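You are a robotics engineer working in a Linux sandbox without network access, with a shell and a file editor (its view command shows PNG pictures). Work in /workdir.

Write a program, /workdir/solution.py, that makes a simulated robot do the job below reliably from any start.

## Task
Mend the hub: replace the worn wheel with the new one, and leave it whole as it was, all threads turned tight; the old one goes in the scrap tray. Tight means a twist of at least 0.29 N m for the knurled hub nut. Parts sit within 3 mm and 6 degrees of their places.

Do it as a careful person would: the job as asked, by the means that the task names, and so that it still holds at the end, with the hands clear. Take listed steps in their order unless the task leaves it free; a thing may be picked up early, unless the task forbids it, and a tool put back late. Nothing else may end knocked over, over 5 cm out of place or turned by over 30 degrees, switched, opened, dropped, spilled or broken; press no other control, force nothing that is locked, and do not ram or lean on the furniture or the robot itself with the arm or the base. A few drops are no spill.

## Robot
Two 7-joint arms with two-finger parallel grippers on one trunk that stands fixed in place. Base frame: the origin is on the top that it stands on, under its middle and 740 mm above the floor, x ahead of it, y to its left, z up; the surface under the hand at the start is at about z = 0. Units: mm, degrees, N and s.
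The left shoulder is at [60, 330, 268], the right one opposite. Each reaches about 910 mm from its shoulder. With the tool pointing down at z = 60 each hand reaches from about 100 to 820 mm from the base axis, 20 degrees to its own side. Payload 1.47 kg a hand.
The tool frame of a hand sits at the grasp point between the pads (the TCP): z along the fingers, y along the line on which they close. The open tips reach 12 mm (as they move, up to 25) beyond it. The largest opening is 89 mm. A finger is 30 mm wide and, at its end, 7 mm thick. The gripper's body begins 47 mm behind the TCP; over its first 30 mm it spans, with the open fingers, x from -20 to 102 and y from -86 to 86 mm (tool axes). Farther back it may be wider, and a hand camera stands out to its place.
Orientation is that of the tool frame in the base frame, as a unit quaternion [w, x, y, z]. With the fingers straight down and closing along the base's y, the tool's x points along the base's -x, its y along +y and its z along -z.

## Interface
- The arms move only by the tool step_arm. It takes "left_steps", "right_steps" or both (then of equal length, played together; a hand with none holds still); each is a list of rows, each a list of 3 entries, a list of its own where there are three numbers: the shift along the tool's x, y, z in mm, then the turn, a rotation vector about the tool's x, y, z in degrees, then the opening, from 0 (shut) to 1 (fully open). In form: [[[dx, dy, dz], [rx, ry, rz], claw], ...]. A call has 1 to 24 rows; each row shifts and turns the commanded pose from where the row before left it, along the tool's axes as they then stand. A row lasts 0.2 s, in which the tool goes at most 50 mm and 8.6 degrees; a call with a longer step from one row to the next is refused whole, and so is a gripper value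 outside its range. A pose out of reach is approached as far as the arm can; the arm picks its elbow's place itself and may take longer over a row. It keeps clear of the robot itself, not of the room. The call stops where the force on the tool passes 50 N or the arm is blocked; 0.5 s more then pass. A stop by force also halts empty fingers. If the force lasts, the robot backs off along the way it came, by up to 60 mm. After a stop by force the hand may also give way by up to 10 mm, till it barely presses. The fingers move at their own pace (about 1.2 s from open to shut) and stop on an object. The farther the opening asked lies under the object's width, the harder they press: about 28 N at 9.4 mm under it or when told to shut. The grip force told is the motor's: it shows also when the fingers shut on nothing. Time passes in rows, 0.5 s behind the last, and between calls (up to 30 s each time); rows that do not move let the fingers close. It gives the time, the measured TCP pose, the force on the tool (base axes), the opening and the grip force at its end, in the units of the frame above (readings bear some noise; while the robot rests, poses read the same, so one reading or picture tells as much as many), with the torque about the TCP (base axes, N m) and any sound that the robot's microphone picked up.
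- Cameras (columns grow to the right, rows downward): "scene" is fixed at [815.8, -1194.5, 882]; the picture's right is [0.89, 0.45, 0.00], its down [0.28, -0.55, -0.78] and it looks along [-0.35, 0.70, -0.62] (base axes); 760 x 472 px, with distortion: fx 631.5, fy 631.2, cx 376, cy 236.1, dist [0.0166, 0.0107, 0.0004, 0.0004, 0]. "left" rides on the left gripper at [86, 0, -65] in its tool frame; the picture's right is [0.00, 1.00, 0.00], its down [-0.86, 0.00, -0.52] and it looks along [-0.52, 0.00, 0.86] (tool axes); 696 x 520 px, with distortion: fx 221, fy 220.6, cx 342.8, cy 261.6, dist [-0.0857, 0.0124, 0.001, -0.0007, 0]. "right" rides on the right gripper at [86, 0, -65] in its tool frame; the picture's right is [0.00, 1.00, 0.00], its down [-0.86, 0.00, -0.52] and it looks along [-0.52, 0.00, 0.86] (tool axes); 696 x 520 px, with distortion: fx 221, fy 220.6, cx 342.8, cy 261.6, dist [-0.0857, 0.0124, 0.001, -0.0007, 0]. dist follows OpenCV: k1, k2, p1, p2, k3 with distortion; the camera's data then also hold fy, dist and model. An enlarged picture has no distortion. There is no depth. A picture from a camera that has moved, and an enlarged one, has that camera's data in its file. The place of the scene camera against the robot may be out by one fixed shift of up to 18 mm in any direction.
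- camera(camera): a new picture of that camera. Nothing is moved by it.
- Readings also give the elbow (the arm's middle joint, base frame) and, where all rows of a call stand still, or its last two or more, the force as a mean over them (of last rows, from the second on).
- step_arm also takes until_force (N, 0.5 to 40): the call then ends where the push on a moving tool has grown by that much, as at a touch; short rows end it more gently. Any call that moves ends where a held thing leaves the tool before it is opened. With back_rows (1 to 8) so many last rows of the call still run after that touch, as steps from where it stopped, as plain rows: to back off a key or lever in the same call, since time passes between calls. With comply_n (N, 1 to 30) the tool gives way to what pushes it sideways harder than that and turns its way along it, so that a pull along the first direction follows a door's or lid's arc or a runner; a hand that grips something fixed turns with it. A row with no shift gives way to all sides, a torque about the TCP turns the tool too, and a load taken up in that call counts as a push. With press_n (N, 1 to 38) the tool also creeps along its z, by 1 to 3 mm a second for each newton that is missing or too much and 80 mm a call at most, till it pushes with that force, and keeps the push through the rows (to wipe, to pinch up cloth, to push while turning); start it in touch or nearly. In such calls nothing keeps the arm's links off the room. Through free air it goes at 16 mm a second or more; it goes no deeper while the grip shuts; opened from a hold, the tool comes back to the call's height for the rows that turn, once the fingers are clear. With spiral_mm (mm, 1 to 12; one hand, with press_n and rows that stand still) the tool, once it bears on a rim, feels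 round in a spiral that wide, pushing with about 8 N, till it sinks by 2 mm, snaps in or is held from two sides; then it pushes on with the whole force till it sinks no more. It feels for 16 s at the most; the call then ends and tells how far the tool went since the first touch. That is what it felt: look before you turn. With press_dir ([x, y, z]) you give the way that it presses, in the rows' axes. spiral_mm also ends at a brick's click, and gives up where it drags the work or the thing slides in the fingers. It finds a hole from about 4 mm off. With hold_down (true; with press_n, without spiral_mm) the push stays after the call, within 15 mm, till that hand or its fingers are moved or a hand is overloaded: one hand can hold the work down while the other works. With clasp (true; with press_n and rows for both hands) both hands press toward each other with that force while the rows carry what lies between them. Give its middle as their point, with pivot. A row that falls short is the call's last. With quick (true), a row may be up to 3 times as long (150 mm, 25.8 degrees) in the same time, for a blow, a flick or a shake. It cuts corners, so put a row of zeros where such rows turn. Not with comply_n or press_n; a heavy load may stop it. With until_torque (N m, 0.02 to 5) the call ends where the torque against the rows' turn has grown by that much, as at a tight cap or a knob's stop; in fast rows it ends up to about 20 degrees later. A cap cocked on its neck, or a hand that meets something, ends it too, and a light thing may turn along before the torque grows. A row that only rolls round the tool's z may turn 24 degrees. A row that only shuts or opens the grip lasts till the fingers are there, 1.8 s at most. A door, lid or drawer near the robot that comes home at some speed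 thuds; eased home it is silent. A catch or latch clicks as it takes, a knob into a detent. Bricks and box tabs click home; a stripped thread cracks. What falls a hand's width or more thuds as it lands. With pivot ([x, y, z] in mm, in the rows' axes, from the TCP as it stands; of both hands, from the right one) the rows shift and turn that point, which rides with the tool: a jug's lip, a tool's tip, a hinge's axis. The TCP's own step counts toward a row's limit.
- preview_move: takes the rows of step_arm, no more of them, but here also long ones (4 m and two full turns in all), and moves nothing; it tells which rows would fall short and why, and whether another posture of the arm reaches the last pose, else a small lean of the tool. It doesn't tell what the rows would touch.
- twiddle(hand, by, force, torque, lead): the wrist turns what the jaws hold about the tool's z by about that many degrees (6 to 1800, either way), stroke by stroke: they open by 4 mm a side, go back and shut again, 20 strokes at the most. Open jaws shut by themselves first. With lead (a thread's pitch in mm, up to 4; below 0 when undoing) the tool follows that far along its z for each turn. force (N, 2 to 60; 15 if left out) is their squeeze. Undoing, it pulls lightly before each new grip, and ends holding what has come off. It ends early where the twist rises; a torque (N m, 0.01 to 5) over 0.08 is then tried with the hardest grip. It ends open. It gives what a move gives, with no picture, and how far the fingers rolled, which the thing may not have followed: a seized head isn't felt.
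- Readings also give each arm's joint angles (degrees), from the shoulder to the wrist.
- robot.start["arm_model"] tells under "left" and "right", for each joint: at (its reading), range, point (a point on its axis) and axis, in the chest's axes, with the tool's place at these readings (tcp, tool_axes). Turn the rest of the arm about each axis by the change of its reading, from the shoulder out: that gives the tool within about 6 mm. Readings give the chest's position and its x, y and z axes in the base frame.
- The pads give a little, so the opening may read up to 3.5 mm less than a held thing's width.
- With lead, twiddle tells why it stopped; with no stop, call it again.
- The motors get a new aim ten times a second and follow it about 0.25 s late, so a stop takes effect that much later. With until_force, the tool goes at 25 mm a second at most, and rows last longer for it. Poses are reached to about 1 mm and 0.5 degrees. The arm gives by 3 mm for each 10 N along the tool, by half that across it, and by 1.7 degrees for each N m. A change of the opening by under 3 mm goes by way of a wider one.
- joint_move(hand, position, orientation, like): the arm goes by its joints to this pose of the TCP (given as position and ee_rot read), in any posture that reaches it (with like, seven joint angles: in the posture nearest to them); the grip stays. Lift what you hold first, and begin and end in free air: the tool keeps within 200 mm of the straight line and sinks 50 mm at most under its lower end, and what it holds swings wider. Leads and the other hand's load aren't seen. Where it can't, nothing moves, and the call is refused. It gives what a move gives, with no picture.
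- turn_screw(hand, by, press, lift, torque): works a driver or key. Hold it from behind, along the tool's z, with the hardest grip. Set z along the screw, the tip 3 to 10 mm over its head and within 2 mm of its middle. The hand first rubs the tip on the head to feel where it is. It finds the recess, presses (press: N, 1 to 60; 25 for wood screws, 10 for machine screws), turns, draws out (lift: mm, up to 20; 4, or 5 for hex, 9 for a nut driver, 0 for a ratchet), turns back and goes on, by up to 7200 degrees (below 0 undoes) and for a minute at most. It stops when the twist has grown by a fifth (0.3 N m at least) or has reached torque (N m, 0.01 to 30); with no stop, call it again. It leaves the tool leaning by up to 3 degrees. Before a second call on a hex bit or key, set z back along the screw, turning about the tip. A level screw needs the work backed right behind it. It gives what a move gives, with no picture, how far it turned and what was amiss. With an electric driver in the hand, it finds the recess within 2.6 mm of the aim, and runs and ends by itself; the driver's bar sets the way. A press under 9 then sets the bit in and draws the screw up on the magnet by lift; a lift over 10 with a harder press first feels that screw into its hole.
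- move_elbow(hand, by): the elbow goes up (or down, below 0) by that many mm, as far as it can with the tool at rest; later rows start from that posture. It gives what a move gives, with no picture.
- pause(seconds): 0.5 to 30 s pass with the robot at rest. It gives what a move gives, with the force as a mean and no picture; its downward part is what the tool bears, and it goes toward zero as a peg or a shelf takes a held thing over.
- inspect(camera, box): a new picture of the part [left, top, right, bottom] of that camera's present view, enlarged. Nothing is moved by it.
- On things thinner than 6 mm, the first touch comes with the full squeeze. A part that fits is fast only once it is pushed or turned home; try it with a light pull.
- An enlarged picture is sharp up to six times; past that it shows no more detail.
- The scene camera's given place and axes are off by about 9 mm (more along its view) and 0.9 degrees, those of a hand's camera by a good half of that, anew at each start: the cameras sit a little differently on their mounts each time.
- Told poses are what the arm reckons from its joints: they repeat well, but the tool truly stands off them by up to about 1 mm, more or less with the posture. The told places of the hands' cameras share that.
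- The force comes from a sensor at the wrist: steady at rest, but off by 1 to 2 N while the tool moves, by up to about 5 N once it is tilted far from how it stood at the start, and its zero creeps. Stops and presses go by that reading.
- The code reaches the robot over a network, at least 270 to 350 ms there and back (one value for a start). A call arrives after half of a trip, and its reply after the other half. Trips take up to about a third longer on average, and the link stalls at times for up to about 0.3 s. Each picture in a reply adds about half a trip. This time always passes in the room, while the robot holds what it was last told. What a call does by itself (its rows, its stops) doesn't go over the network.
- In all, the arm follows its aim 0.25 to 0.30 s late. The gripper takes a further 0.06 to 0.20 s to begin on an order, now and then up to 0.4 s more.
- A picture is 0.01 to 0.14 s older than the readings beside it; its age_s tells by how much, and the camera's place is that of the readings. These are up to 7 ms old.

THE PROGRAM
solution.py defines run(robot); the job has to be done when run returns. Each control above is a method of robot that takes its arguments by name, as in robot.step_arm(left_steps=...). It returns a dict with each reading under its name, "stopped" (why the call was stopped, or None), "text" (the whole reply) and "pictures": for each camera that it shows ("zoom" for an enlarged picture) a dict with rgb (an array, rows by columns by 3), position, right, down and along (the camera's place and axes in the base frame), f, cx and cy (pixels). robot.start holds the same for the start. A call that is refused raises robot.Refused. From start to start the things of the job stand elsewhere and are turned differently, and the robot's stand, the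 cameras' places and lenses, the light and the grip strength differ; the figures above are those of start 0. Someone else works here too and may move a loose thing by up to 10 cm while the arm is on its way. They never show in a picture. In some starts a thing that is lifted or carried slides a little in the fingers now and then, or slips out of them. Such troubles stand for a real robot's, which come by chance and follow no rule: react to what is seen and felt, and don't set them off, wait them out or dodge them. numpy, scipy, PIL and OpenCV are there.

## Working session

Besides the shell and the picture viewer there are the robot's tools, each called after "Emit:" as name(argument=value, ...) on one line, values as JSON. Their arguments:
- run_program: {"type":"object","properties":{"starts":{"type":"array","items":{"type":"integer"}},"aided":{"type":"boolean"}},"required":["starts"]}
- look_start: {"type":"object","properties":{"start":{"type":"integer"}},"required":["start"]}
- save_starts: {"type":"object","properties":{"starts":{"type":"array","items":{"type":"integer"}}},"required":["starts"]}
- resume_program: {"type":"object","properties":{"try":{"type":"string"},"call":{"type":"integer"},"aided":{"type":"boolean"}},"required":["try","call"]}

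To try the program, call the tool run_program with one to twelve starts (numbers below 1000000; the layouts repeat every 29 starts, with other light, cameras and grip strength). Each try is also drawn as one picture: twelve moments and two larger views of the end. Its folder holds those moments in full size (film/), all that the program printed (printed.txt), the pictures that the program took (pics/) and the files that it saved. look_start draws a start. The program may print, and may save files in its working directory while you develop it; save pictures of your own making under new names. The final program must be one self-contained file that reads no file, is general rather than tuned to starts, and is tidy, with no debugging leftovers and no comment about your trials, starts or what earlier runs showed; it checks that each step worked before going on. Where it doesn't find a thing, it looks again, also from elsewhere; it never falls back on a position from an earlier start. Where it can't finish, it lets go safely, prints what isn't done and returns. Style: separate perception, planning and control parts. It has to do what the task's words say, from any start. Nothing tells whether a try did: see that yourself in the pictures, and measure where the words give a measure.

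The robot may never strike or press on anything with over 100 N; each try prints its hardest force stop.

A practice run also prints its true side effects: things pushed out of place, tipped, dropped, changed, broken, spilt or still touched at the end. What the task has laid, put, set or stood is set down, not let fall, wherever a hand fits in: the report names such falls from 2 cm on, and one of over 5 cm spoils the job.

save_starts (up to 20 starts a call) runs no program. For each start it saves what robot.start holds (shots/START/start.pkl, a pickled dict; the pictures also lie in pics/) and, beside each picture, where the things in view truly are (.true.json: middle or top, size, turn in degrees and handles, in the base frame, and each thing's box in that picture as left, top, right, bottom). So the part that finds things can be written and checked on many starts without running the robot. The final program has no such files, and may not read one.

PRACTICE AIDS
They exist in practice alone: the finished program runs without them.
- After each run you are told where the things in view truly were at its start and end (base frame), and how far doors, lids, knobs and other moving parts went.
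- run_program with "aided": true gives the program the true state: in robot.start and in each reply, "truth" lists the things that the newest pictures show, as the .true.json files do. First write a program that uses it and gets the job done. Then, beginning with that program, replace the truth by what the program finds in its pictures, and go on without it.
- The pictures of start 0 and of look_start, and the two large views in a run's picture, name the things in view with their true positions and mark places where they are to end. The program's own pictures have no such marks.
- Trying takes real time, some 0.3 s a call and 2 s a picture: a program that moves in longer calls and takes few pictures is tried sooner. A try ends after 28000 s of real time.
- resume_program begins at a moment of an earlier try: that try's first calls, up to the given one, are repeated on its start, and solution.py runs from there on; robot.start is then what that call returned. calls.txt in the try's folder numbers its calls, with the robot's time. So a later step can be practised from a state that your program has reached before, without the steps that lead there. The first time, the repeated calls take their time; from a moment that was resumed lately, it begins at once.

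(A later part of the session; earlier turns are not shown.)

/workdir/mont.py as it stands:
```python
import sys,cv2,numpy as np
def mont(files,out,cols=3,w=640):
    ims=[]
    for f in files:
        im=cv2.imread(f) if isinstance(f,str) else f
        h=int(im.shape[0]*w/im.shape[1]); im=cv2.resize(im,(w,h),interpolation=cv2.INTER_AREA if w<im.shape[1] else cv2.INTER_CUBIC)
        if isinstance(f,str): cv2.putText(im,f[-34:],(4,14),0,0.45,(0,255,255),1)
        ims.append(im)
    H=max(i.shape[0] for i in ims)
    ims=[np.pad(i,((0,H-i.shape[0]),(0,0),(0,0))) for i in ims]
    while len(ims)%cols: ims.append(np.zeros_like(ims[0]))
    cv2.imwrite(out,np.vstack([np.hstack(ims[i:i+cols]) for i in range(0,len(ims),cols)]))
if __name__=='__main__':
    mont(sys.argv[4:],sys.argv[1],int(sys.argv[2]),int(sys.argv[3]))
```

View /workdir/my/scenes.png

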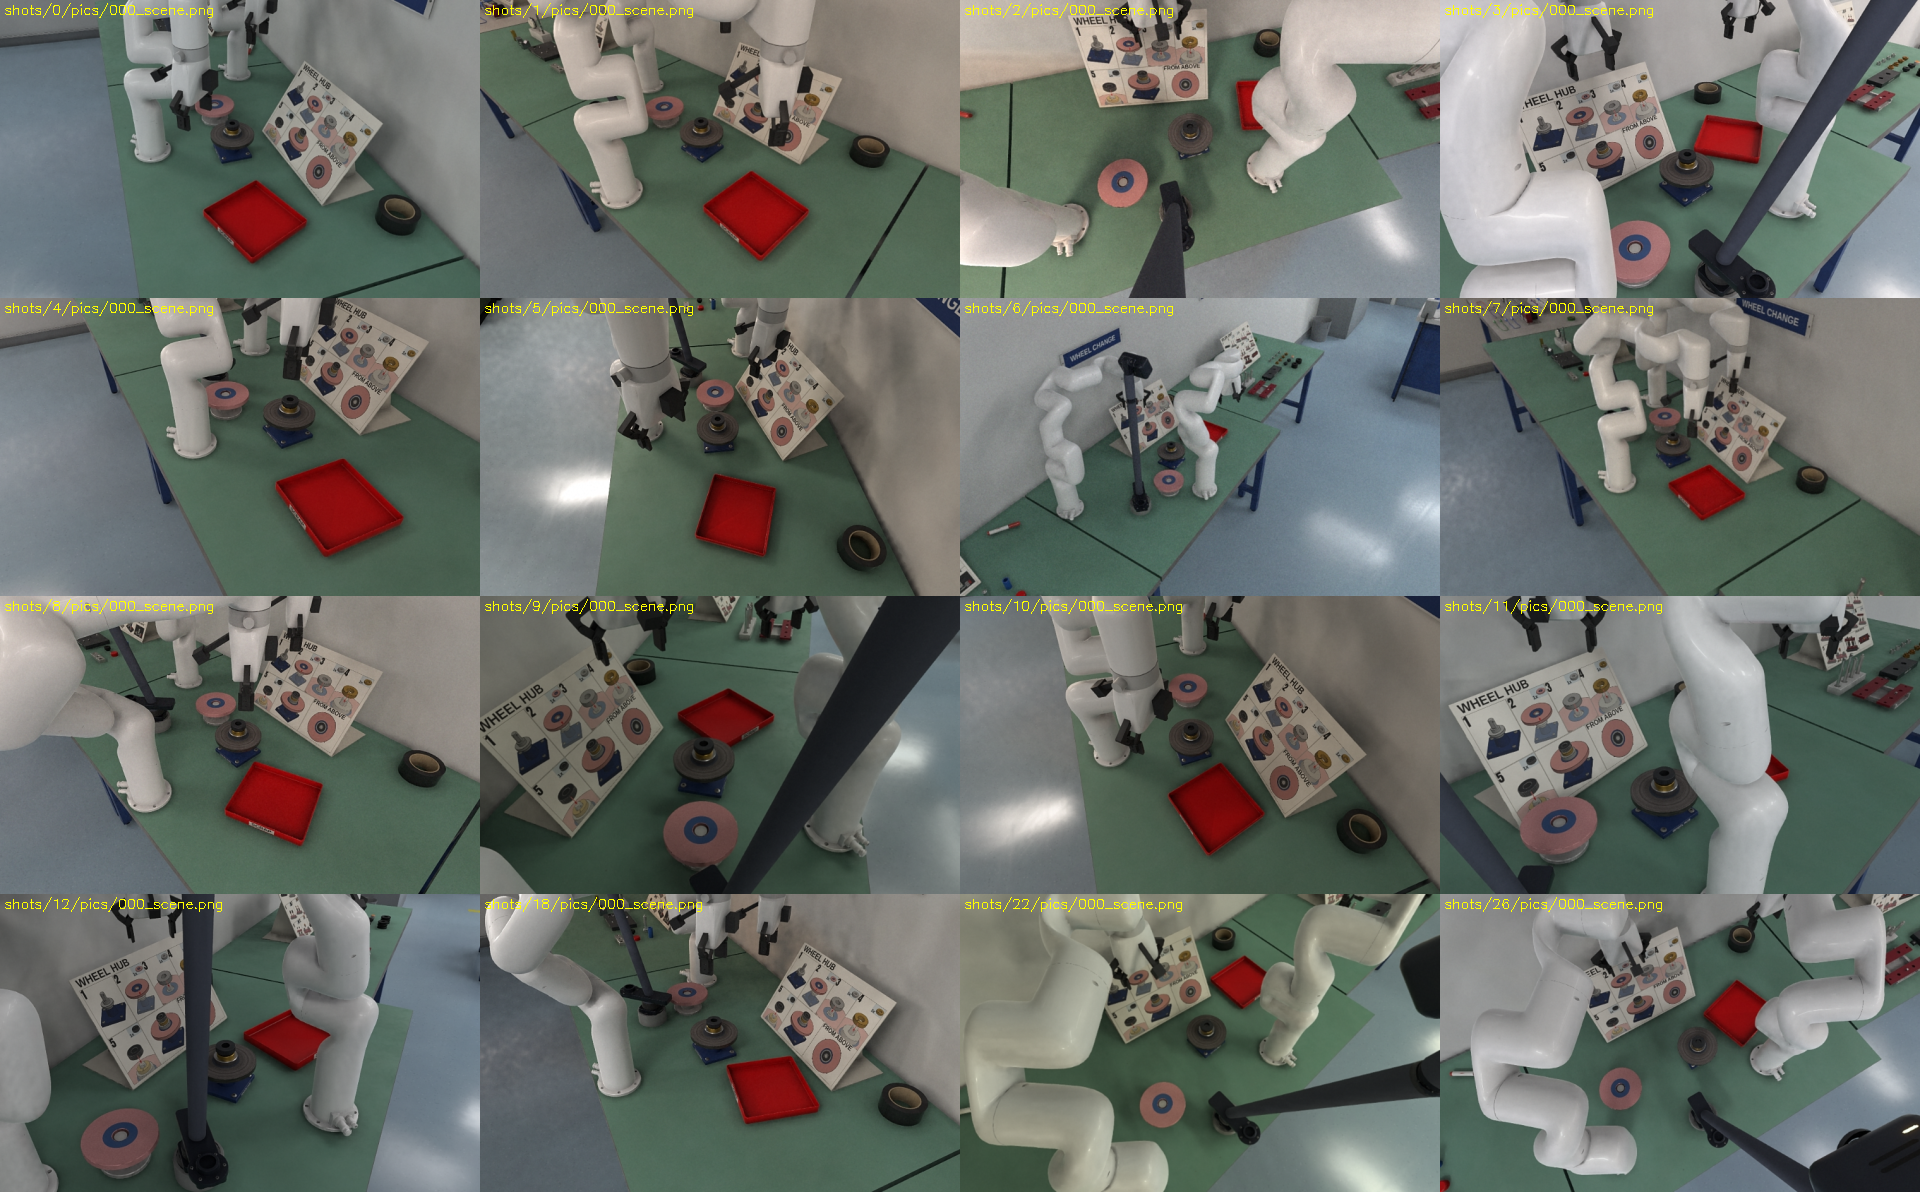

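View /workdir/my/lefts.png

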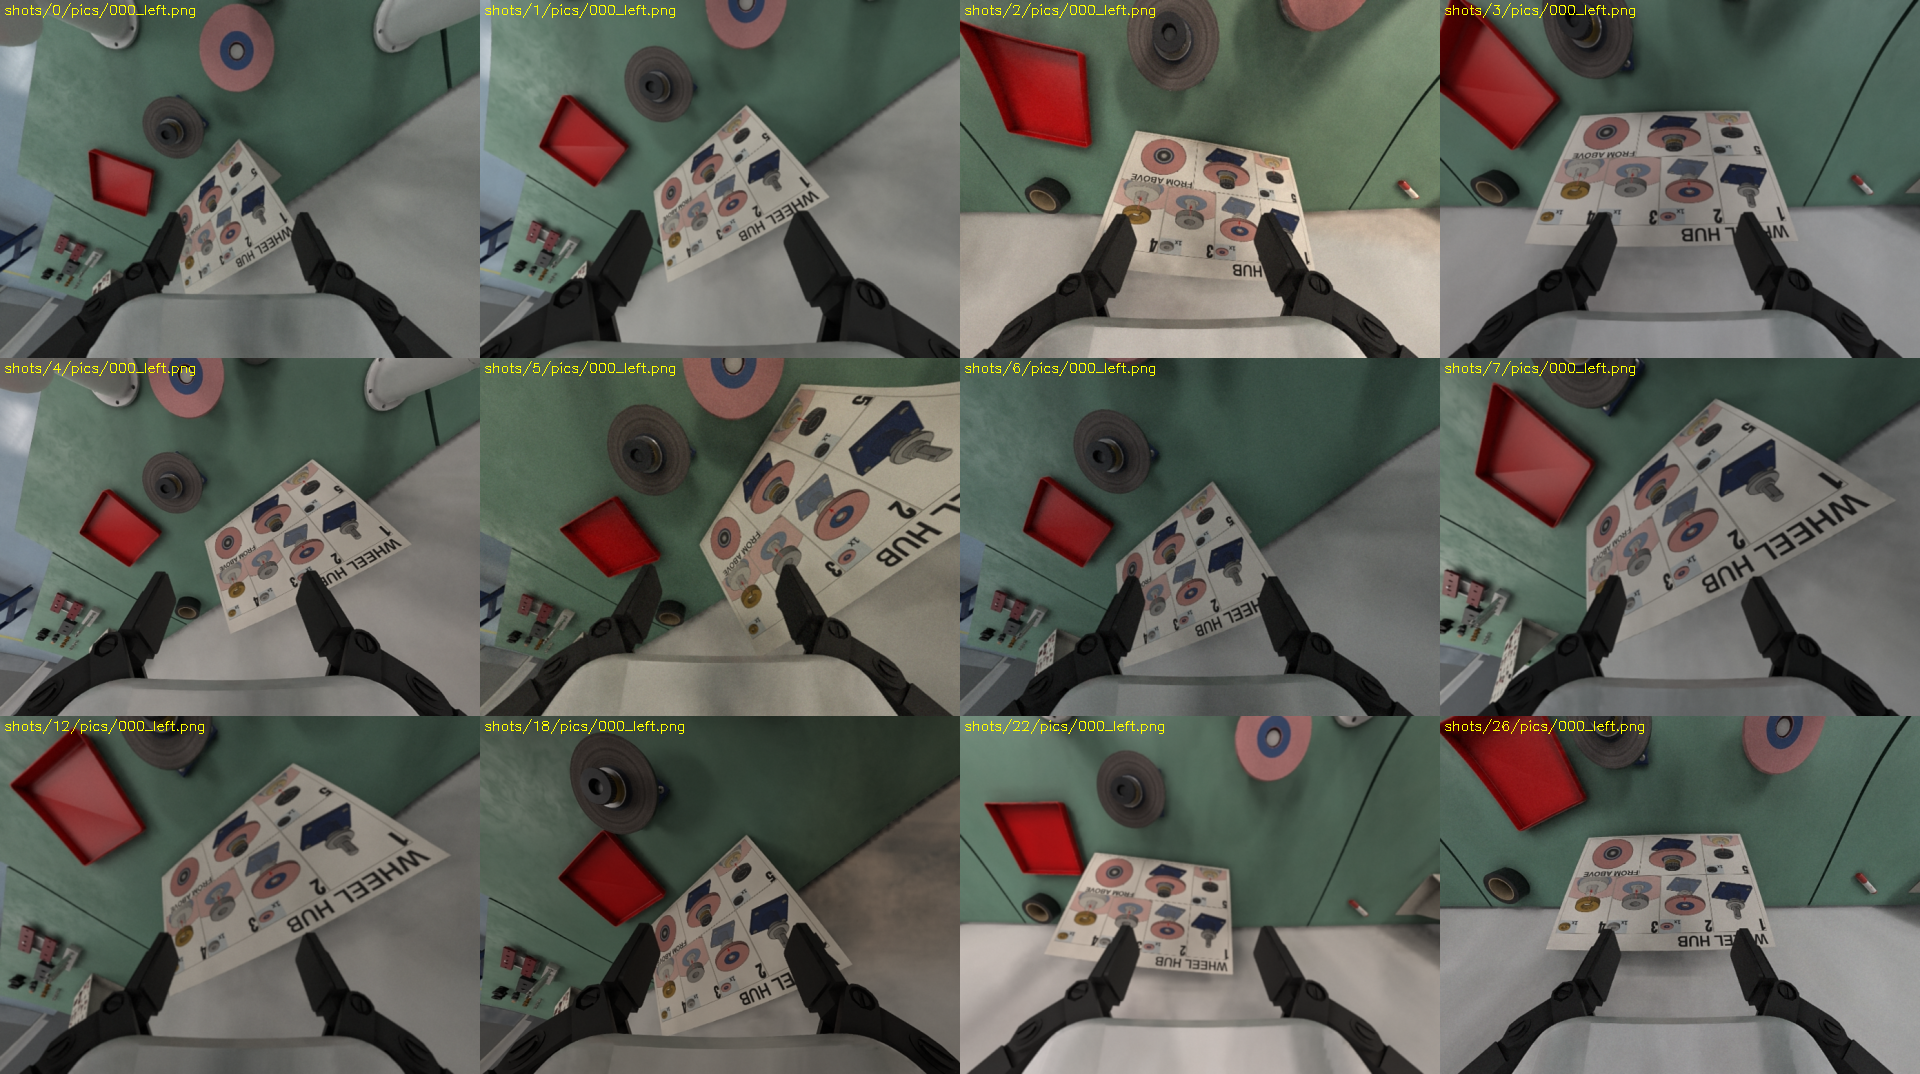

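```bash
cd /workdir; python3 - <<'E'
import pickle,numpy as np
from scipy.spatial.transform import Rotation as R
for s in range(40):
    d=pickle.load(open(f'shots/{s}/start.pkl','rb'))
    o=[]
    for h in ['left','right']:
        q=d[h+'_ee_rot']; M=R.from_quat(q[1:]+q[:1]).as_matrix(); p=d['pictures'][h]
        o.append((np.round(M.T@(p['position']-d[h+'_position']),1).tolist(),np.round(M.T@p['along'],2).tolist(),p['f'],p['rgb'].shape[:2]))
    print(s,o[0],d['pictures']['left']['dist'][:2],d['left_joint angles'],d['right_joint angles'])
E
cat > solution.py <<'E'
import numpy as np
from scipy.spatial.transform import Rotation as Rot
DOWN=np.diag([-1.,1,-1])
def rz(a): return Rot.from_euler('z',a,degrees=True).as_matrix()
def ry(a): return Rot.from_euler('y',a,degrees=True).as_matrix()
def pose(r,h):
    q=r[h+'_ee_rot']; return np.array(r[h+'_position']),Rot.from_quat(list(q[1:])+[q[0]]).as_matrix()
def go(robot,r,h,p,M,claw=1):
    p0,M0=pose(r,h); rv=Rot.from_matrix(M0.T@M).as_rotvec(degrees=True)
    n=int(max(np.linalg.norm(p-p0)/40,np.linalg.norm(rv)/8))+1
    rows=[];Mi=M0
    for i in range(n):
        rows.append([(Mi.T@(p-p0)/n).tolist(),(rv/n).tolist(),claw]); Mi=Mi@Rot.from_rotvec(rv/n,degrees=True).as_matrix()
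    for i in range(0,n,24):
        r=robot.step_arm(**{h+'_steps':rows[i:i+24]})
    print(r['text']); print(list(r.keys()),list(r['pictures'].keys()))
    return r
def run(robot):
    r=robot.start
    print([m for m in dir(robot) if not m.startswith('_')])
    print(r['truth'])
    z=robot.inspect(camera='scene',box=[415,90,615,330]); print(z['text'],{k:v for k,v in z['pictures']['zoom'].items() if k!='rgb'},z['pictures']['zoom']['rgb'].shape)
    robot.inspect(camera='scene',box=[320,180,420,265])
    r=go(robot,r,'left',np.array([170,-47,200.]),DOWN)
    robot.inspect(camera='left',box=[260,110,430,260])
    r=go(robot,r,'left',np.array([250,150,375.]),DOWN)
    r=go(robot,r,'right',np.array([400,-260,330.]),rz(49)@ry(-20)@DOWN)
    robot.inspect(camera='right',box=[180,100,360,330])
    robot.inspect(camera='right',box=[330,100,520,330])
    r=go(robot,r,'right',np.array([308,-202,180.]),rz(49)@DOWN)
    robot.inspect(camera='right',box=[260,200,430,350])
E
```

```text
0 ([85.5, -0.2, -64.2], [-0.52, 0.0, 0.86], 221.0, (520, 696)) [-0.0857  0.0124] [46.7, -3.8, 8.5, 97.0, 0.6, 86.8, -124.9] [-59.9, -22.1, 21.9, 114.7, 8.1, 85.8, 140.1]
1 ([85.6, -0.2, -64.2], [-0.52, 0.0, 0.86], 221.0, (520, 696)) [-0.0857  0.0124] [40.9, -0.2, 4.0, 89.4, 0.3, 90.7, -135.1] [-74.5, -15.0, 47.1, 106.6, 11.0, 83.9, 150.4]
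2 ([85.9, -0.9, -64.0], [-0.52, 0.0, 0.86], 221.0, (520, 696)) [-0.0857  0.0124] [46.2, 8.1, 5.7, 90.6, -0.8, 81.3, -128.1] [-69.2, -20.3, 40.2, 111.0, 12.9, 85.0, 148.1]
3 ([86.8, 0.6, -64.1], [-0.52, -0.0, 0.86], 221.0, (520, 696)) [-0.0857  0.0124] [31.2, 10.6, 10.7, 86.3, -2.1, 83.4, -138.1] [-72.7, -18.2, 39.3, 111.6, 11.5, 82.8, 143.7]
4 ([85.8, -0.3, -64.5], [-0.52, 0.0, 0.86], 221.0, (520, 696)) [-0.0857  0.0124] [54.5, -2.7, 1.1, 91.4, 0.1, 91.3, -124.5] [-50.5, -40.3, 23.2, 129.1, 14.8, 88.9, 147.3]
5 ([86.5, 1.0, -64.1], [-0.52, 0.0, 0.86], 221.0, (520, 696)) [-0.0857  0.0124] [48.2, 8.0, 3.5, 94.2, -0.6, 77.8, -128.2] [-63.3, -22.6, 28.0, 107.5, 10.5, 92.8, 143.2]
6 ([87.0, 0.2, -64.4], [-0.52, 0.0, 0.86], 221.0, (520, 696)) [-0.0857  0.0124] [42.0, 2.4, 6.0, 97.1, -0.3, 80.6, -132.0] [-60.1, -24.6, 22.2, 123.8, 9.2, 79.4, 138.6]
7 ([85.5, 0.1, -64.0], [-0.52, -0.0, 0.86], 221.0, (520, 696)) [-0.0857  0.0124] [26.8, 6.9, 12.4, 96.2, -1.5, 77.0, -140.5] [-56.7, -35.1, 27.4, 121.2, 15.3, 90.6, 146.4]
8 ([86.0, 0.8, -64.3], [-0.52, 0.0, 0.86], 221.0, (520, 696)) [-0.0857  0.0124] [25.7, 9.9, 16.0, 86.6, -2.8, 83.9, -138.2] [58.7, -52.6, -32.3, 129.0, -25.3, 98.0, -146.3]
9 ([87.1, -0.9, -63.4], [-0.52, 0.0, 0.86], 221.0, (520, 696)) [-0.0857  0.0124] [22.0, -6.6, 29.0, 93.8, 3.2, 92.0, -129.0] [-70.7, -24.1, 43.6, 119.9, 16.7, 78.5, 146.9]
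10 ([87.1, 0.6, -64.1], [-0.52, 0.0, 0.86], 221.0, (520, 696)) [-0.0857  0.0124] [45.5, -5.7, 8.3, 97.3, 0.8, 88.2, -126.2] [-52.5, -41.0, 20.2, 125.3, 13.1, 94.0, 144.1]
11 ([87.0, 0.3, -64.4], [-0.52, 0.0, 0.86], 221.0, (520, 696)) [-0.0857  0.0124] [51.2, -5.7, 2.6, 94.5, 0.3, 91.1, -126.3] [-61.9, -15.2, 32.8, 110.6, 8.2, 82.4, 148.8]
12 ([87.1, 0.4, -64.3], [-0.52, 0.0, 0.86], 221.0, (520, 696)) [-0.0857  0.0124] [28.1, 11.0, 14.6, 86.4, -2.8, 82.9, -137.3] [-60.8, -21.8, 29.5, 121.9, 10.8, 77.5, 144.5]
13 ([86.5, -0.1, -64.5], [-0.52, 0.0, 0.86], 221.0, (520, 696)) [-0.0857  0.0124] [30.7, 9.2, 10.2, 90.8, -1.6, 80.3, -139.0] [-59.1, -20.8, 22.8, 114.1, 7.9, 85.3, 141.7]
14 ([86.1, -0.6, -64.2], [-0.52, 0.0, 0.86], 221.0, (520, 696)) [-0.0857  0.0124] [43.2, -6.5, 9.7, 97.4, 1.2, 89.0, -127.1] [-64.8, -26.9, 35.2, 111.4, 15.2, 91.1, 147.6]
15 ([86.3, -0.7, -64.2], [-0.52, -0.0, 0.85], 221.0, (520, 696)) [-0.0857  0.0124] [48.1, 7.6, 3.3, 93.0, -0.4, 79.4, -128.5] [-59.8, -24.1, 24.8, 119.8, 9.9, 82.4, 141.8]
16 ([86.9, 0.1, -64.1], [-0.52, -0.0, 0.86], 221.0, (520, 696)) [-0.0857  0.0124] [41.4, 0.9, 5.0, 92.5, -0.1, 86.5, -133.6] [-53.4, -45.4, 22.7, 126.7, 16.1, 96.1, 144.8]
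17 ([86.4, -0.8, -64.1], [-0.52, -0.0, 0.86], 221.0, (520, 696)) [-0.0857  0.0124] [46.7, 4.0, 2.3, 95.9, -0.3, 80.2, -131.1] [-50.3, -40.4, 22.8, 118.6, 14.8, 99.3, 149.9]
18 ([85.9, -0.2, -64.2], [-0.52, 0.0, 0.86], 221.0, (520, 696)) [-0.0857  0.0124] [44.3, -14.2, -5.9, 117.8, -1.5, 76.4, -141.2] [59.8, -40.9, -22.5, 121.6, -14.6, 96.9, -139.4]
19 ([86.7, 0.5, -64.3], [-0.52, 0.0, 0.86], 221.0, (520, 696)) [-0.0857  0.0124] [33.7, 11.0, 8.2, 87.7, -1.6, 81.3, -137.9] [-53.9, -24.2, 15.7, 123.3, 6.5, 80.2, 139.4]
20 ([85.9, 0.5, -64.0], [-0.52, -0.0, 0.86], 221.0, (520, 696)) [-0.0857  0.0124] [45.7, -2.8, 10.2, 95.9, 0.5, 86.9, -124.2] [-52.9, -39.2, 26.0, 125.4, 16.0, 90.8, 148.1]
21 ([86.4, 0.6, -64.2], [-0.52, 0.0, 0.86], 221.0, (520, 696)) [-0.0857  0.0124] [46.0, 2.3, 1.2, 91.1, -0.1, 86.7, -132.8] [-62.8, -18.5, 32.7, 111.0, 9.9, 84.9, 147.7]
22 ([85.5, 0.0, -64.3], [-0.52, -0.0, 0.86], 221.0, (520, 696)) [-0.0857  0.0124] [39.4, 1.9, 7.1, 87.6, -0.2, 90.5, -133.5] [-82.4, -14.4, 9.0, 106.6, 2.2, 87.6, 106.2]
23 ([84.9, 0.3, -62.1], [-0.52, 0.0, 0.86], 221.0, (520, 696)) [-0.0857  0.0124] [15.7, 9.7, 21.3, 84.7, -3.7, 86.2, -143.0] [-69.7, -27.4, 43.3, 110.8, 18.4, 89.9, 150.2]
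24 ([86.8, -0.4, -64.3], [-0.52, -0.0, 0.86], 221.0, (520, 696)) [-0.0857  0.0124] [30.0, 9.8, 11.5, 92.5, -2.0, 77.8, -138.3] [-54.2, -22.0, 30.3, 114.2, 10.9, 85.1, 153.5]
25 ([86.8, -0.3, -64.2], [-0.52, 0.0, 0.86], 221.0, (520, 696)) [-0.0857  0.0124] [27.4, 8.3, 12.3, 83.2, -1.8, 88.7, -140.4] [-68.3, -25.7, 43.7, 121.6, 17.9, 78.2, 148.7]
26 ([85.8, -0.8, -64.2], [-0.52, 0.0, 0.86], 221.0, (520, 696)) [-0.0857  0.0124] [28.8, 8.7, 11.2, 83.0, -1.7, 88.5, -140.1] [-71.3, -23.6, 41.4, 118.0, 15.6, 80.5, 145.0]
27 ([85.9, 0.7, -64.0], [-0.52, 0.0, 0.86], 221.0, (520, 696)) [-0.0857  0.0124] [42.5, 0.4, 3.4, 91.5, 0.0, 88.1, -134.2] [-52.8, -37.6, 20.3, 125.4, 12.2, 90.4, 143.6]
28 ([86.7, -0.9, -64.0], [-0.52, 0.0, 0.86], 221.0, (520, 696)) [-0.0857  0.0124] [35.8, -0.2, 9.6, 92.2, 0.1, 88.0, -134.6] [74.2, -40.2, -50.4, 113.8, -29.9, 93.9, -150.7]
29 ([85.6, 0.5, -64.1], [-0.52, -0.0, 0.86], 221.0, (520, 696)) [-0.0857  0.0124] [28.4, 10.5, 13.8, 92.7, -2.5, 77.1, -137.5] [-55.2, -36.6, 28.6, 120.2, 16.6, 92.8, 149.2]
30 ([86.7, -0.7, -64.0], [-0.52, -0.0, 0.86], 221.0, (520, 696)) [-0.0857  0.0124] [28.1, 8.5, 11.9, 85.0, -1.8, 86.7, -139.9] [-56.0, -31.3, 20.0, 114.2, 10.3, 95.5, 142.2]
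31 ([85.9, 0.8, -64.0], [-0.52, 0.0, 0.86], 221.0, (520, 696)) [-0.0857  0.0124] [44.2, 3.3, 4.4, 98.8, -0.3, 77.9, -131.4] [-55.2, -24.0, 16.2, 118.5, 6.5, 84.8, 139.1]
32 ([86.0, 0.2, -64.1], [-0.52, 0.0, 0.86], 221.0, (520, 696)) [-0.0857  0.0124] [32.8, 12.9, 10.9, 83.5, -2.4, 83.7, -136.4] [-50.5, -37.7, 19.7, 127.2, 11.9, 88.9, 145.1]
33 ([85.8, 0.0, -64.1], [-0.52, 0.0, 0.86], 221.0, (520, 696)) [-0.0857  0.0124] [55.3, -2.0, 1.1, 93.6, 0.1, 88.3, -123.6] [-62.1, -22.8, 29.2, 123.9, 11.2, 76.5, 142.4]
34 ([86.9, -0.5, -64.1], [-0.52, 0.0, 0.86], 221.0, (520, 696)) [-0.0857  0.0124] [44.7, -3.2, 10.4, 93.0, 0.6, 90.1, -125.0] [-54.2, -28.7, 29.3, 114.5, 13.5, 91.0, 152.1]
35 ([85.9, -0.3, -64.3], [-0.52, 0.0, 0.86], 221.0, (520, 696)) [-0.0857  0.0124] [36.0, -0.5, 8.9, 90.9, 0.1, 89.6, -135.1] [-55.7, -32.3, 30.1, 125.6, 15.6, 83.2, 148.5]
36 ([85.8, -0.5, -64.1], [-0.52, -0.0, 0.86], 221.0, (520, 696)) [-0.0857  0.0124] [14.1, 13.6, 23.1, 88.2, -5.4, 79.4, -142.4] [-70.7, -23.7, 43.9, 116.6, 16.4, 81.3, 148.2]
37 ([86.9, 0.0, -64.3], [-0.52, 0.0, 0.86], 221.0, (520, 696)) [-0.0857  0.0124] [41.9, 2.5, 5.0, 86.4, -0.2, 91.1, -133.1] [-55.8, -18.0, 30.0, 105.6, 9.0, 90.4, 153.1]
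38 ([85.6, -0.1, -63.9], [-0.52, 0.0, 0.86], 221.0, (520, 696)) [-0.0857  0.0124] [29.0, 16.8, 11.6, 84.2, -3.4, 79.4, -139.3] [-64.9, -24.0, 27.7, 110.2, 10.8, 91.2, 140.8]
39 ([87.1, -0.3, -64.1], [-0.52, 0.0, 0.86], 221.0, (520, 696)) [-0.0857  0.0124] [42.3, 3.2, 5.3, 86.7, -0.3, 90.0, -132.4] [-58.4, -23.4, 22.3, 110.9, 8.7, 91.0, 142.4]
```

Emit:
run_program(starts=[0], aided=true)

```text
start 0: the program ran to its end; ended at 12 s after 10 calls; force stops 0; side effects: none; picture: runs/003_start0/film.png
truly, at the start (base frame, mm): new wheel middle [151.0, -47.0, 63.0], turned -10.0 degrees; outer flange middle [308.0, -202.0, 86.0], turned -45.0 degrees; keyed collar middle [308.0, -202.0, 98.0], turned -45.0 degrees; knurled hub nut middle [308.0, -202.0, 113.0], turned -45.0 degrees; worn wheel middle [308.0, -202.0, 73.0], turned -45.0 degrees; scrap top [513.0, -462.0, 4.0], turned -24.0 degrees; scrap tray middle [513.0, -462.0, 13.0], turned -24.0 degrees; wheel rest middle [151.0, -47.0, 33.0], turned -10.0 degrees; leaflet middle [573.0, -105.0, 133.0], turned -41.0 degrees
truly, at the end (base frame, mm): new wheel middle [151.0, -47.0, 63.0], turned -10.0 degrees; outer flange middle [308.0, -202.0, 86.0], turned -45.0 degrees; keyed collar middle [308.0, -202.0, 98.0], turned -45.0 degrees; knurled hub nut middle [308.0, -202.0, 113.0], turned -45.0 degrees; worn wheel middle [308.0, -202.0, 73.0], turned -45.0 degrees; scrap top [513.0, -462.0, 4.0], turned -24.0 degrees; wheel rest middle [151.0, -47.0, 33.0], turned -10.0 degrees; leaflet middle [573.0, -105.0, 133.0], turned -41.0 degrees; scrap tray middle [513.0, -462.0, 13.0], turned -24.0 degrees
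n about the tool's z of", 'chest position', 'chest axes', 'truth', 'pictures'] []
time: 8.1
left_position: [250.6, 150.5, 374.7]
left_ee_rot: [-0.001, -0.003, 1.0, -0.001]
left_ft_force: [0.2, -0.2, 0.0]
left_wrist_torque: [0.03, 0.03, 0.0]
left_gripper_width: 88.8
left_grip_force: 0.0
left_joint angles: [47.4, -40.8, -2.5, 127.4, -1.5, 93.4, -134.3]
left_elbow: [-41.0, 443.1, 523.9]
right_position: [399.7, -259.8, 330.0]
right_ee_rot: [0.158, -0.409, 0.896, 0.073]
right_ft_force: [-0.4, 0.1, 0.4]
right_wrist_torque: [-0.02, -0.04, -0.03]
right_gripper_width: 88.8
right_grip_force: 0.0
right_joint angles: [-32.6, -43.0, 24.5, 136.7, 35.3, 76.0, 111.6]
right_elbow: [-67.1, -222.8, 515.0]
right joints allow a turn about the tool's z of: [90.0, -360.0]
chest position: [0.2, -0.1, 267.9]
chest axes: [[1.0, 0.0, 0.0], [0.0, 1.0, 0.0], [0.0, 0.0, 1.0]]
['stopped', 'text', 'time', 'left_position', 'left_ee_rot', 'left_ft_force', 'left_wrist_torque', 'left_gripper_width', 'left_grip_force', 'left_joint angles', 'left_elbow', 'right_position', 'right_ee_rot', 'right_ft_force', 'right_wrist_torque', 'right_gripper_width', 'right_grip_force', 'right_joint angles', 'right_elbow', "right joints allow a turn about the tool's z of", 'chest position', 'chest axes', 'truth', 'pictures'] []
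time: 10.9
left_position: [250.6, 150.5, 374.7]
left_ee_rot: [-0.001, -0.003, 1.0, 0.0]
left_ft_force: [0.2, -0.3, 0.0]
left_wrist_torque: [0.05, 0.02, 0.0]
left_gripper_width: 88.8
left_grip_force: 0.1
left_joint angles: [47.4, -40.8, -2.5, 127.4, -1.5, 93.4, -134.3]
left_elbow: [-41.0, 443.1, 523.9]
right_position: [308.2, -202.9, 179.2]
right_ee_rot: [0.0, -0.415, 0.91, -0.002]
right_ft_force: [0.1, -0.3, -0.1]
right_wrist_torque: [0.05, 0.02, 0.0]
right_gripper_width: 88.8
right_grip_force: 0.0
right_joint angles: [-25.2, -52.9, 46.7, 154.5, 37.4, 71.8, 125.2]
right_elbow: [-115.9, -205.0, 474.1]
right joints allow a turn about the tool's z of: [70.0, -360.0]
chest position: [0.2, -0.1, 267.9]
chest axes: [[1.0, 0.0, 0.0], [0.0, 1.0, 0.0], [0.0, 0.0, 1.0]]
['stopped', 'text', 'time', 'left_position', 'left_ee_rot', 'left_ft_force', 'left_wrist_torque', 'left_gripper_width', 'left_grip_force', 'left_joint angles', 'left_elbow', 'right_position', 'right_ee_rot', 'right_ft_force', 'right_wrist_torque', 'right_gripper_width', 'right_grip_force', 'right_joint angles', 'right_elbow', "right joints allow a turn about the tool's z of", 'chest position', 'chest axes', 'truth', 'pictures'] []
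```

```bash
cd /workdir; ls -R runs/003_start0; cat runs/003_start0/calls.txt; head -c 3500 runs/003_start0/printed.txt
```

```text
runs/003_start0:
calls.txt
film
film.png
pics
printed.txt
solution.py

runs/003_start0/film:
00_0s.png
01_0s.png
02_6s.png
03_6s.png
04_6s.png
05_6s.png
06_11s.png
07_11s.png
08_11s.png
09_11s.png
10_12s.png
11_12s.png

runs/003_start0/pics:
000_left.json
000_left.png
000_right.json
000_right.png
000_scene.json
000_scene.png
001_zoom.json
001_zoom.png
002_zoom.json
002_zoom.png
004_zoom.json
004_zoom.png
008_zoom.json
008_zoom.png
009_zoom.json
009_zoom.png
012_zoom.json
012_zoom.png
1 0.2 s inspect
2 0.7 s inspect
3 2.9 s step_arm
4 3.2 s inspect
5 5.7 s step_arm
6 8.1 s step_arm
7 8.4 s inspect
8 8.8 s inspect
9 10.9 s step_arm
10 11.3 s inspect
['Refused', 'start']
[{'name': 'new wheel', 'centre': [151.0, -47.0, 63.0], 'size': [150.0, 150.0, 13.0], 'yaw': -10.0, 'tilt': 0, 'foot_top_z': [56.0, 69.0]}, {'name': 'outer flange', 'centre': [308.0, -202.0, 86.0], 'size': [58.0, 58.0, 14.0], 'yaw': -45.0, 'tilt': 0, 'foot_top_z': [79.0, 93.0]}, {'name': 'keyed collar', 'centre': [308.0, -202.0, 98.0], 'size': [44.0, 44.0, 10.0], 'yaw': -45.0, 'tilt': 0, 'foot_top_z': [93.0, 103.0]}, {'name': 'knurled hub nut', 'centre': [308.0, -202.0, 113.0], 'size': [48.0, 48.0, 19.0], 'yaw': -45.0, 'tilt': 0, 'foot_top_z': [103.0, 122.0]}, {'name': 'worn wheel', 'centre': [308.0, -202.0, 73.0], 'size': [150.0, 150.0, 13.0], 'yaw': -45.0, 'tilt': 0, 'foot_top_z': [66.0, 79.0]}, {'name': 'scrap', 'top': [513.0, -462.0, 4.0], 'size': [214.0, 204.0], 'yaw': -24.0}, {'name': 'scrap tray', 'centre': [513.0, -462.0, 13.0], 'size': [220.0, 210.0, 26.0], 'yaw': -24.0, 'tilt': 0, 'foot_top_z': [0.0, 26.0]}, {'name': 'wheel rest', 'centre': [151.0, -47.0, 33.0], 'size':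 [104.0, 104.0, 65.0], 'yaw': -10.0, 'tilt': 0, 'foot_top_z': [0.0, 65.0]}, {'name': 'leaflet', 'centre': [573.0, -105.0, 133.0], 'size': [420.0, 193.0, 265.0], 'yaw': -41.0, 'tilt': 0, 'foot_top_z': [0.0, 265.0]}]
1.97 times; it has an f, cx and cy of its own {'position': array([  815.8, -1194.5,   882. ]), 'right': array([0.8929, 0.4502, 0.    ]), 'down': array([ 0.2798, -0.5549, -0.7835]), 'along': array([-0.3527,  0.6996, -0.6214]), 'f': 1243.5, 'cx': 107.0, 'cy': 287.5, 'age_s': 0.044} (473, 760, 3)
time: 2.9
left_position: [169.8, -47.2, 199.6]
left_ee_rot: [0.001, 0.001, 1.0, 0.001]
left_ft_force: [0.0, -0.1, -0.2]
left_wrist_torque: [0.01, 0.0, 0.01]
left_gripper_width: 88.8
left_grip_force: 0.1
left_joint angles: [53.9, -13.5, 19.0, 135.3, 5.1, 57.7, -110.4]
left_elbow: [34.0, 336.0, 565.1]
right_position: [375.8, -528.1, 363.5]
right_ee_rot: [0.001, 0.001, 1.0, -0.001]
right_ft_force: [-0.1, 0.2, 0.5]
right_wrist_torque: [-0.02, -0.02, 0.0]
right_gripper_width: 88.8
right_grip_force: 0.0
right_joint angles: [-59.9, -22.1, 21.9, 114.7, 8.1, 85.8, 140.0]
right_elbow: [44.1, -263.9, 557.9]
left joints allow a turn about the tool's z of: [70.0, -330.0]
chest position: [0.2, -0.1, 267.9]
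chest axes: [[1.0, 0.0, 0.0], [0.0, 1.0, 0.0], [0.0, 0.0, 1.0]]
['stopped', 'text', 'time', 'left_position', 'left_ee_rot', 'left_ft_force', 'left_wrist_torque', 'left_gripper_width', 'left_grip_force', 'left_joint angles', 'left_elbow', 'right_position', 'right_ee_rot', 'right_ft_force', 'right_wrist_torque', 'right_gripper_width', 'right_grip_force', 'right_joint angles', 'right_elbow', "left joints allow a turn about the tool's z of", 'chest position', 'chest axes', 'truth', 'pictures'] []
time: 5.7
left_position: [250.6, 150.9, 374.6]
left_ee_rot: [-0.001, -0.003, 1.0, -0.003]
left_ft_force: [0.1, 0.0, -0.1]
left_wrist_torque: [0.02, 0.02, 0.0]
left_gripper_width: 88.8
left_grip_force: 0.0
left_joint angles: [47.4, -41.0, -2.7, 127.6, -1.5, 93.3, -134.4]
left_elbow: [-42.0, 444.0, 524.0]
right_position: [375.9, -528.1, 363.5]
right_ee_rot: [0.001, 0.001, 1.0, -0.001]
right_ft_force: [-0.1, 0.4, 0.5]
right_wrist_torque: [-0.05, -0.01, 0.0]
right_gripper_width: 88.8
right_grip_force: 0.0
right_joint angles: [-59.9, -22.1, 21.9, 114.7, 8.1, 85.8, 140.1]
right_elbow: [44.1, -263.9, 557.9]
left joints allow a turn about the tool's z of: [130.0, -330.0]
chest position: [0.2, -0.1, 267.9]
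chest axes: [[1.0, 0.0, 0.0], [0.0, 1.0, 0.0], [0.0, 0.0, 1.0]]
['sto
```

```bash
cd /workdir; python3 mont.py my/m.png 3 640 runs/003_start0/pics/*zoom.png
```

```text
(no output)
```

View /workdir/my/m.png

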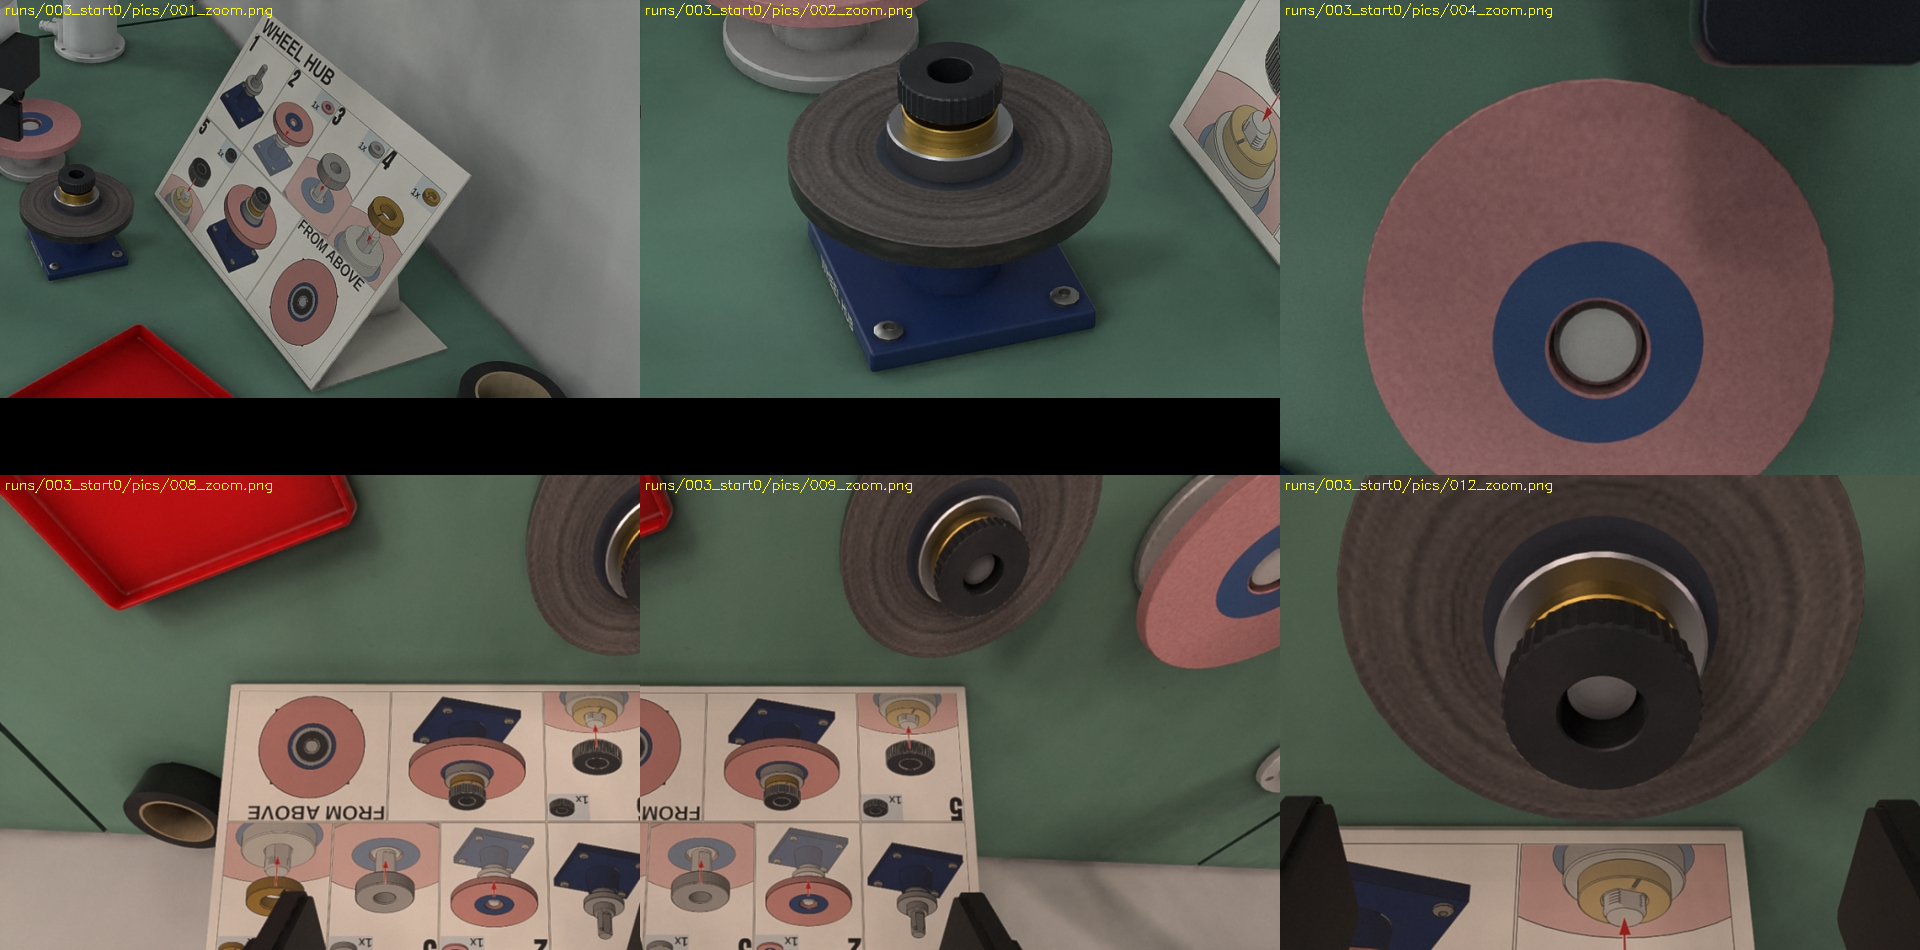

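```bash
cd /workdir; cat > dev0.py <<'E'
import numpy as np, cv2, pickle
from scipy.spatial.transform import Rotation as Rot
DOWN=np.diag([-1.,1,-1])
def rz(a): return Rot.from_euler('z',a,degrees=True).as_matrix()
def ry(a): return Rot.from_euler('y',a,degrees=True).as_matrix()
def rx(a): return Rot.from_euler('x',a,degrees=True).as_matrix()
def V(*a): return np.array(a,float)
class B:
    def __init__(s,robot):
        s.robot=robot; s.r=robot.start; s.cmd={h:s.pose(h) for h in('left','right')}; s.claw={h:1 for h in s.cmd}; s.n=0
    def pose(s,h):
        r=s.r;q=r[h+'_ee_rot']; return np.array(r[h+'_position']),Rot.from_quat(list(q[1:])+[q[0]]).as_matrix()
    def show(s,h,tag=''):
        r=s.r
        extra=[l for l in r['text'].split('\n') if not l.startswith(('left_','right_','chest','time'))]
        print(tag,r['time'],h,r[h+'_position'],r[h+'_ee_rot'],'F',r[h+'_ft_force'],'T',r[h+'_wrist_torque'],'w',r[h+'_gripper_width'],r[h+'_grip_force'],r[h+'_joint angles'],r['stopped'],extra)
    def rows(s,h,p,M,claw,step=40,n=None):
        p0,M0=s.cmd[h]; rv=Rot.from_matrix(M0.T@M).as_rotvec(degrees=True)
        if n is None: n=int(max(np.linalg.norm(p-p0)/step,np.linalg.norm(rv)/8))+1
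        rows=[];Mi=M0
        for i in range(n):
            rows.append([(Mi.T@(p-p0)/n).tolist(),(rv/n).tolist(),claw]); Mi=Mi@Rot.from_rotvec(rv/n,degrees=True).as_matrix()
        return rows
    def go(s,h,p=None,M=None,claw=None,step=40,hold=0,**kw):
        if p is None: p=s.cmd[h][0]
        if M is None: M=s.cmd[h][1]
        if claw is None: claw=s.claw[h]
        p=np.array(p,float)
        rows=s.rows(h,p,M,claw,step)+[[[0,0,0],[0,0,0],claw]]*hold; s.claw[h]=claw
        for i in range(0,len(rows),24):
            s.r=s.robot.step_arm(**{h+'_steps':rows[i:i+24]},**kw)
            if s.r['stopped']: break
        s.cmd[h]=s.pose(h) if s.r['stopped'] or 'press_n' in kw else (p,M)
        s.show(h,'go %s'%p.round(1))
    def call(s,name,h,**kw):
        s.r=getattr(s.robot,name)(hand=h,**kw); s.cmd[h]=s.pose(h); s.show(h,name)
    def cam(s,h):
        if h=='scene':
            c=s.scene; return c['position'],np.array([c['right'],c['down'],c['along']]),c
        p,M=s.pose(h)
        return p+M@V(86,0,-64.2),np.array([M@V(0,1,0),M@V(-.856,0,-.517),M@V(-.517,0,.856)]),dict(f=221,fy=220.6,cx=342.8,cy=261.6,dist=V(-0.0857, 0.0124, 0.001, -0.0007, 0))
    def zoom(s,h,P,rad,name=None):
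        if h=='scene' and not hasattr(s,'scene'): s.scene=s.robot.camera(camera='scene')['pictures']['scene']
        c,A,k=s.cam(h); q=A@(np.array(P)-c)
        uv=cv2.projectPoints(q[None],V(0,0,0),V(0,0,0),np.array([[k['f'],0,k['cx']],[0,k['fy'],k['cy']],[0,0,1]]),k['dist'])[0].ravel()
        r=rad*k['f']/q[2]
        W,H=(760,472) if h=='scene' else (696,520)
        z=s.robot.inspect(camera=h,box=[max(0,int(uv[0]-r)),max(0,int(uv[1]-r)),min(W,int(uv[0]+r)),min(H,int(uv[1]+r))])
        return z['pictures']['zoom']
E
cat dev0.py - > solution.py <<'E'
def run(robot):
    b=B(robot)
    b.go('left',[250,150,375.],DOWN)
    b.go('right',[450,-205,250.],rz(49)@ry(-20)@DOWN)
    robot.camera(camera='right')
    for box in ([180,220,340,360],[300,220,460,360],[400,220,560,360],[350,120,510,260]):
        robot.inspect(camera='right',box=box)
    b.go('right',[308,-202,180.],rz(45)@DOWN,claw=0.75)
    b.go('right',[308,-202,126.],step=10)
    b.call('twiddle','right',by=-360,force=40,torque=1.0,lead=-2)
    print(b.r['text'])
    b.zoom('scene',[308,-202,110],60)
    print(robot.camera(camera='right')['truth'])
    b.call('twiddle','right',by=-1800,force=20,lead=-2)
    b.zoom('scene',[308,-202,110],60)
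    print(robot.camera(camera='right')['truth'])
E
```

```text
(no output)
```

Emit:
run_program(starts=[0], aided=true)

```text
start 0: the program ran to its end; ended at 113 s after 16 calls; force stops 0; side effects: none; picture: runs/004_start0/film.png
truly, at the start (base frame, mm): new wheel middle [151.0, -47.0, 63.0], turned -10.0 degrees; outer flange middle [308.0, -202.0, 86.0], turned -45.0 degrees; keyed collar middle [308.0, -202.0, 98.0], turned -45.0 degrees; knurled hub nut middle [308.0, -202.0, 113.0], turned -45.0 degrees; worn wheel middle [308.0, -202.0, 73.0], turned -45.0 degrees; scrap top [513.0, -462.0, 4.0], turned -24.0 degrees; scrap tray middle [513.0, -462.0, 13.0], turned -24.0 degrees; wheel rest middle [151.0, -47.0, 33.0], turned -10.0 degrees; leaflet middle [573.0, -105.0, 133.0], turned -41.0 degrees
truly, at the end (base frame, mm): new wheel middle [151.0, -47.0, 63.0], turned -10.0 degrees; outer flange middle [308.0, -202.0, 86.0], turned -45.0 degrees; keyed collar middle [308.0, -202.0, 98.0], turned -45.0 degrees; knurled hub nut middle [308.0, -202.0, 118.0], turned 145.0 degrees; worn wheel middle [308.0, -202.0, 73.0], turned -45.0 degrees; scrap top [513.0, -462.0, 4.0], turned -24.0 degrees; wheel rest middle [151.0, -47.0, 33.0], turned -10.0 degrees; leaflet middle [573.0, -105.0, 133.0], turned -41.0 degrees; scrap tray middle [513.0, -462.0, 13.0], turned -24.0 degrees
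{'name': 'outer flange', 'centre': [308.0, -202.0, 86.0], 'size': [58.0, 58.0, 14.0], 'yaw': -45.0, 'tilt': 0, 'foot_top_z': [79.0, 93.0]}, {'name': 'keyed collar', 'centre': [308.0, -202.0, 98.0], 'size': [44.0, 44.0, 10.0], 'yaw': -45.0, 'tilt': 0, 'foot_top_z': [93.0, 103.0]}, {'name': 'knurled hub nut', 'centre': [308.0, -202.0, 114.0], 'size': [48.0, 48.0, 19.0], 'yaw': -45.0, 'tilt': 0, 'foot_top_z': [104.0, 123.0]}, {'name': 'worn wheel', 'centre': [308.0, -202.0, 73.0], 'size': [150.0, 150.0, 13.0], 'yaw': -45.0, 'tilt': 0, 'foot_top_z': [66.0, 79.0]}, {'name': 'scrap', 'top': [513.0, -462.0, 4.0], 'size': [214.0, 204.0], 'yaw': -24.0}, {'name': 'wheel rest', 'centre': [151.0, -47.0, 33.0], 'size': [104.0, 104.0, 65.0], 'yaw': -10.0, 'tilt': 0, 'foot_top_z': [0.0, 65.0]}, {'name': 'leaflet', 'centre': [573.0, -105.0, 133.0], 'size': [420.0, 193.0, 265.0], 'yaw': -41.0, 'tilt': 0, 'foot_top_z': [0.0, 265.0]}, {'name': 'scrap tray', 'centre': [513.0, -462.0, 13.0], 'size': [220.0, 210.0, 26.0], 'yaw': -24.0, 'tilt': 0, 'foot_top_z': [0.0, 26.0]}]
twiddle 111.8 right [307.9, -201.3, 131.9] [0.001, -0.468, 0.884, -0.003] F [-0.2, 0.1, 0.1] T [-0.01, -0.03, -0.01] w 71.2 0.0 [78.2, -46.7, -51.4, 159.5, -40.9, 61.2, -175.7] None ['fingers rolled: -910.0', 'strokes: 6']
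[{'name': 'new wheel', 'centre': [151.0, -47.0, 63.0], 'size': [150.0, 150.0, 13.0], 'yaw': -10.0, 'tilt': 0, 'foot_top_z': [56.0, 69.0]}, {'name': 'outer flange', 'centre': [308.0, -202.0, 86.0], 'size': [58.0, 58.0, 14.0], 'yaw': -45.0, 'tilt': 0, 'foot_top_z': [79.0, 93.0]}, {'name': 'keyed collar', 'centre': [308.0, -202.0, 98.0], 'size': [44.0, 44.0, 10.0], 'yaw': -45.0, 'tilt': 0, 'foot_top_z': [93.0, 103.0]}, {'name': 'knurled hub nut', 'centre': [308.0, -202.0, 118.0], 'size': [48.0, 48.0, 19.0], 'yaw': 145.0, 'tilt': 0, 'foot_top_z': [108.0, 127.0]}, {'name': 'worn wheel', 'centre': [308.0, -202.0, 73.0], 'size': [150.0, 150.0, 13.0], 'yaw': -45.0, 'tilt': 0, 'foot_top_z': [66.0, 79.0]}, {'name': 'scrap', 'top': [513.0, -462.0, 4.0], 'size': [214.0, 204.0], 'yaw': -24.0}, {'name': 'wheel rest', 'centre': [151.0, -47.0, 33.0], 'size': [104.0, 104.0, 65.0], 'yaw': -10.0, 'tilt': 0, 'foot_top_z': [0.0, 65.0]}, {'name': 'leaflet', 'centre': [573.0, -105.0, 133.0], 'size': [420.0, 193.0, 265.0], 'yaw': -41.0, 'tilt': 0, 'foot_top_z': [0.0, 265.0]}, {'name': 'scrap tray', 'centre': [513.0, -462.0, 13.0], 'size': [220.0, 210.0, 26.0], 'yaw': -24.0, 'tilt': 0, 'foot_top_z': [0.0, 26.0]}]
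```

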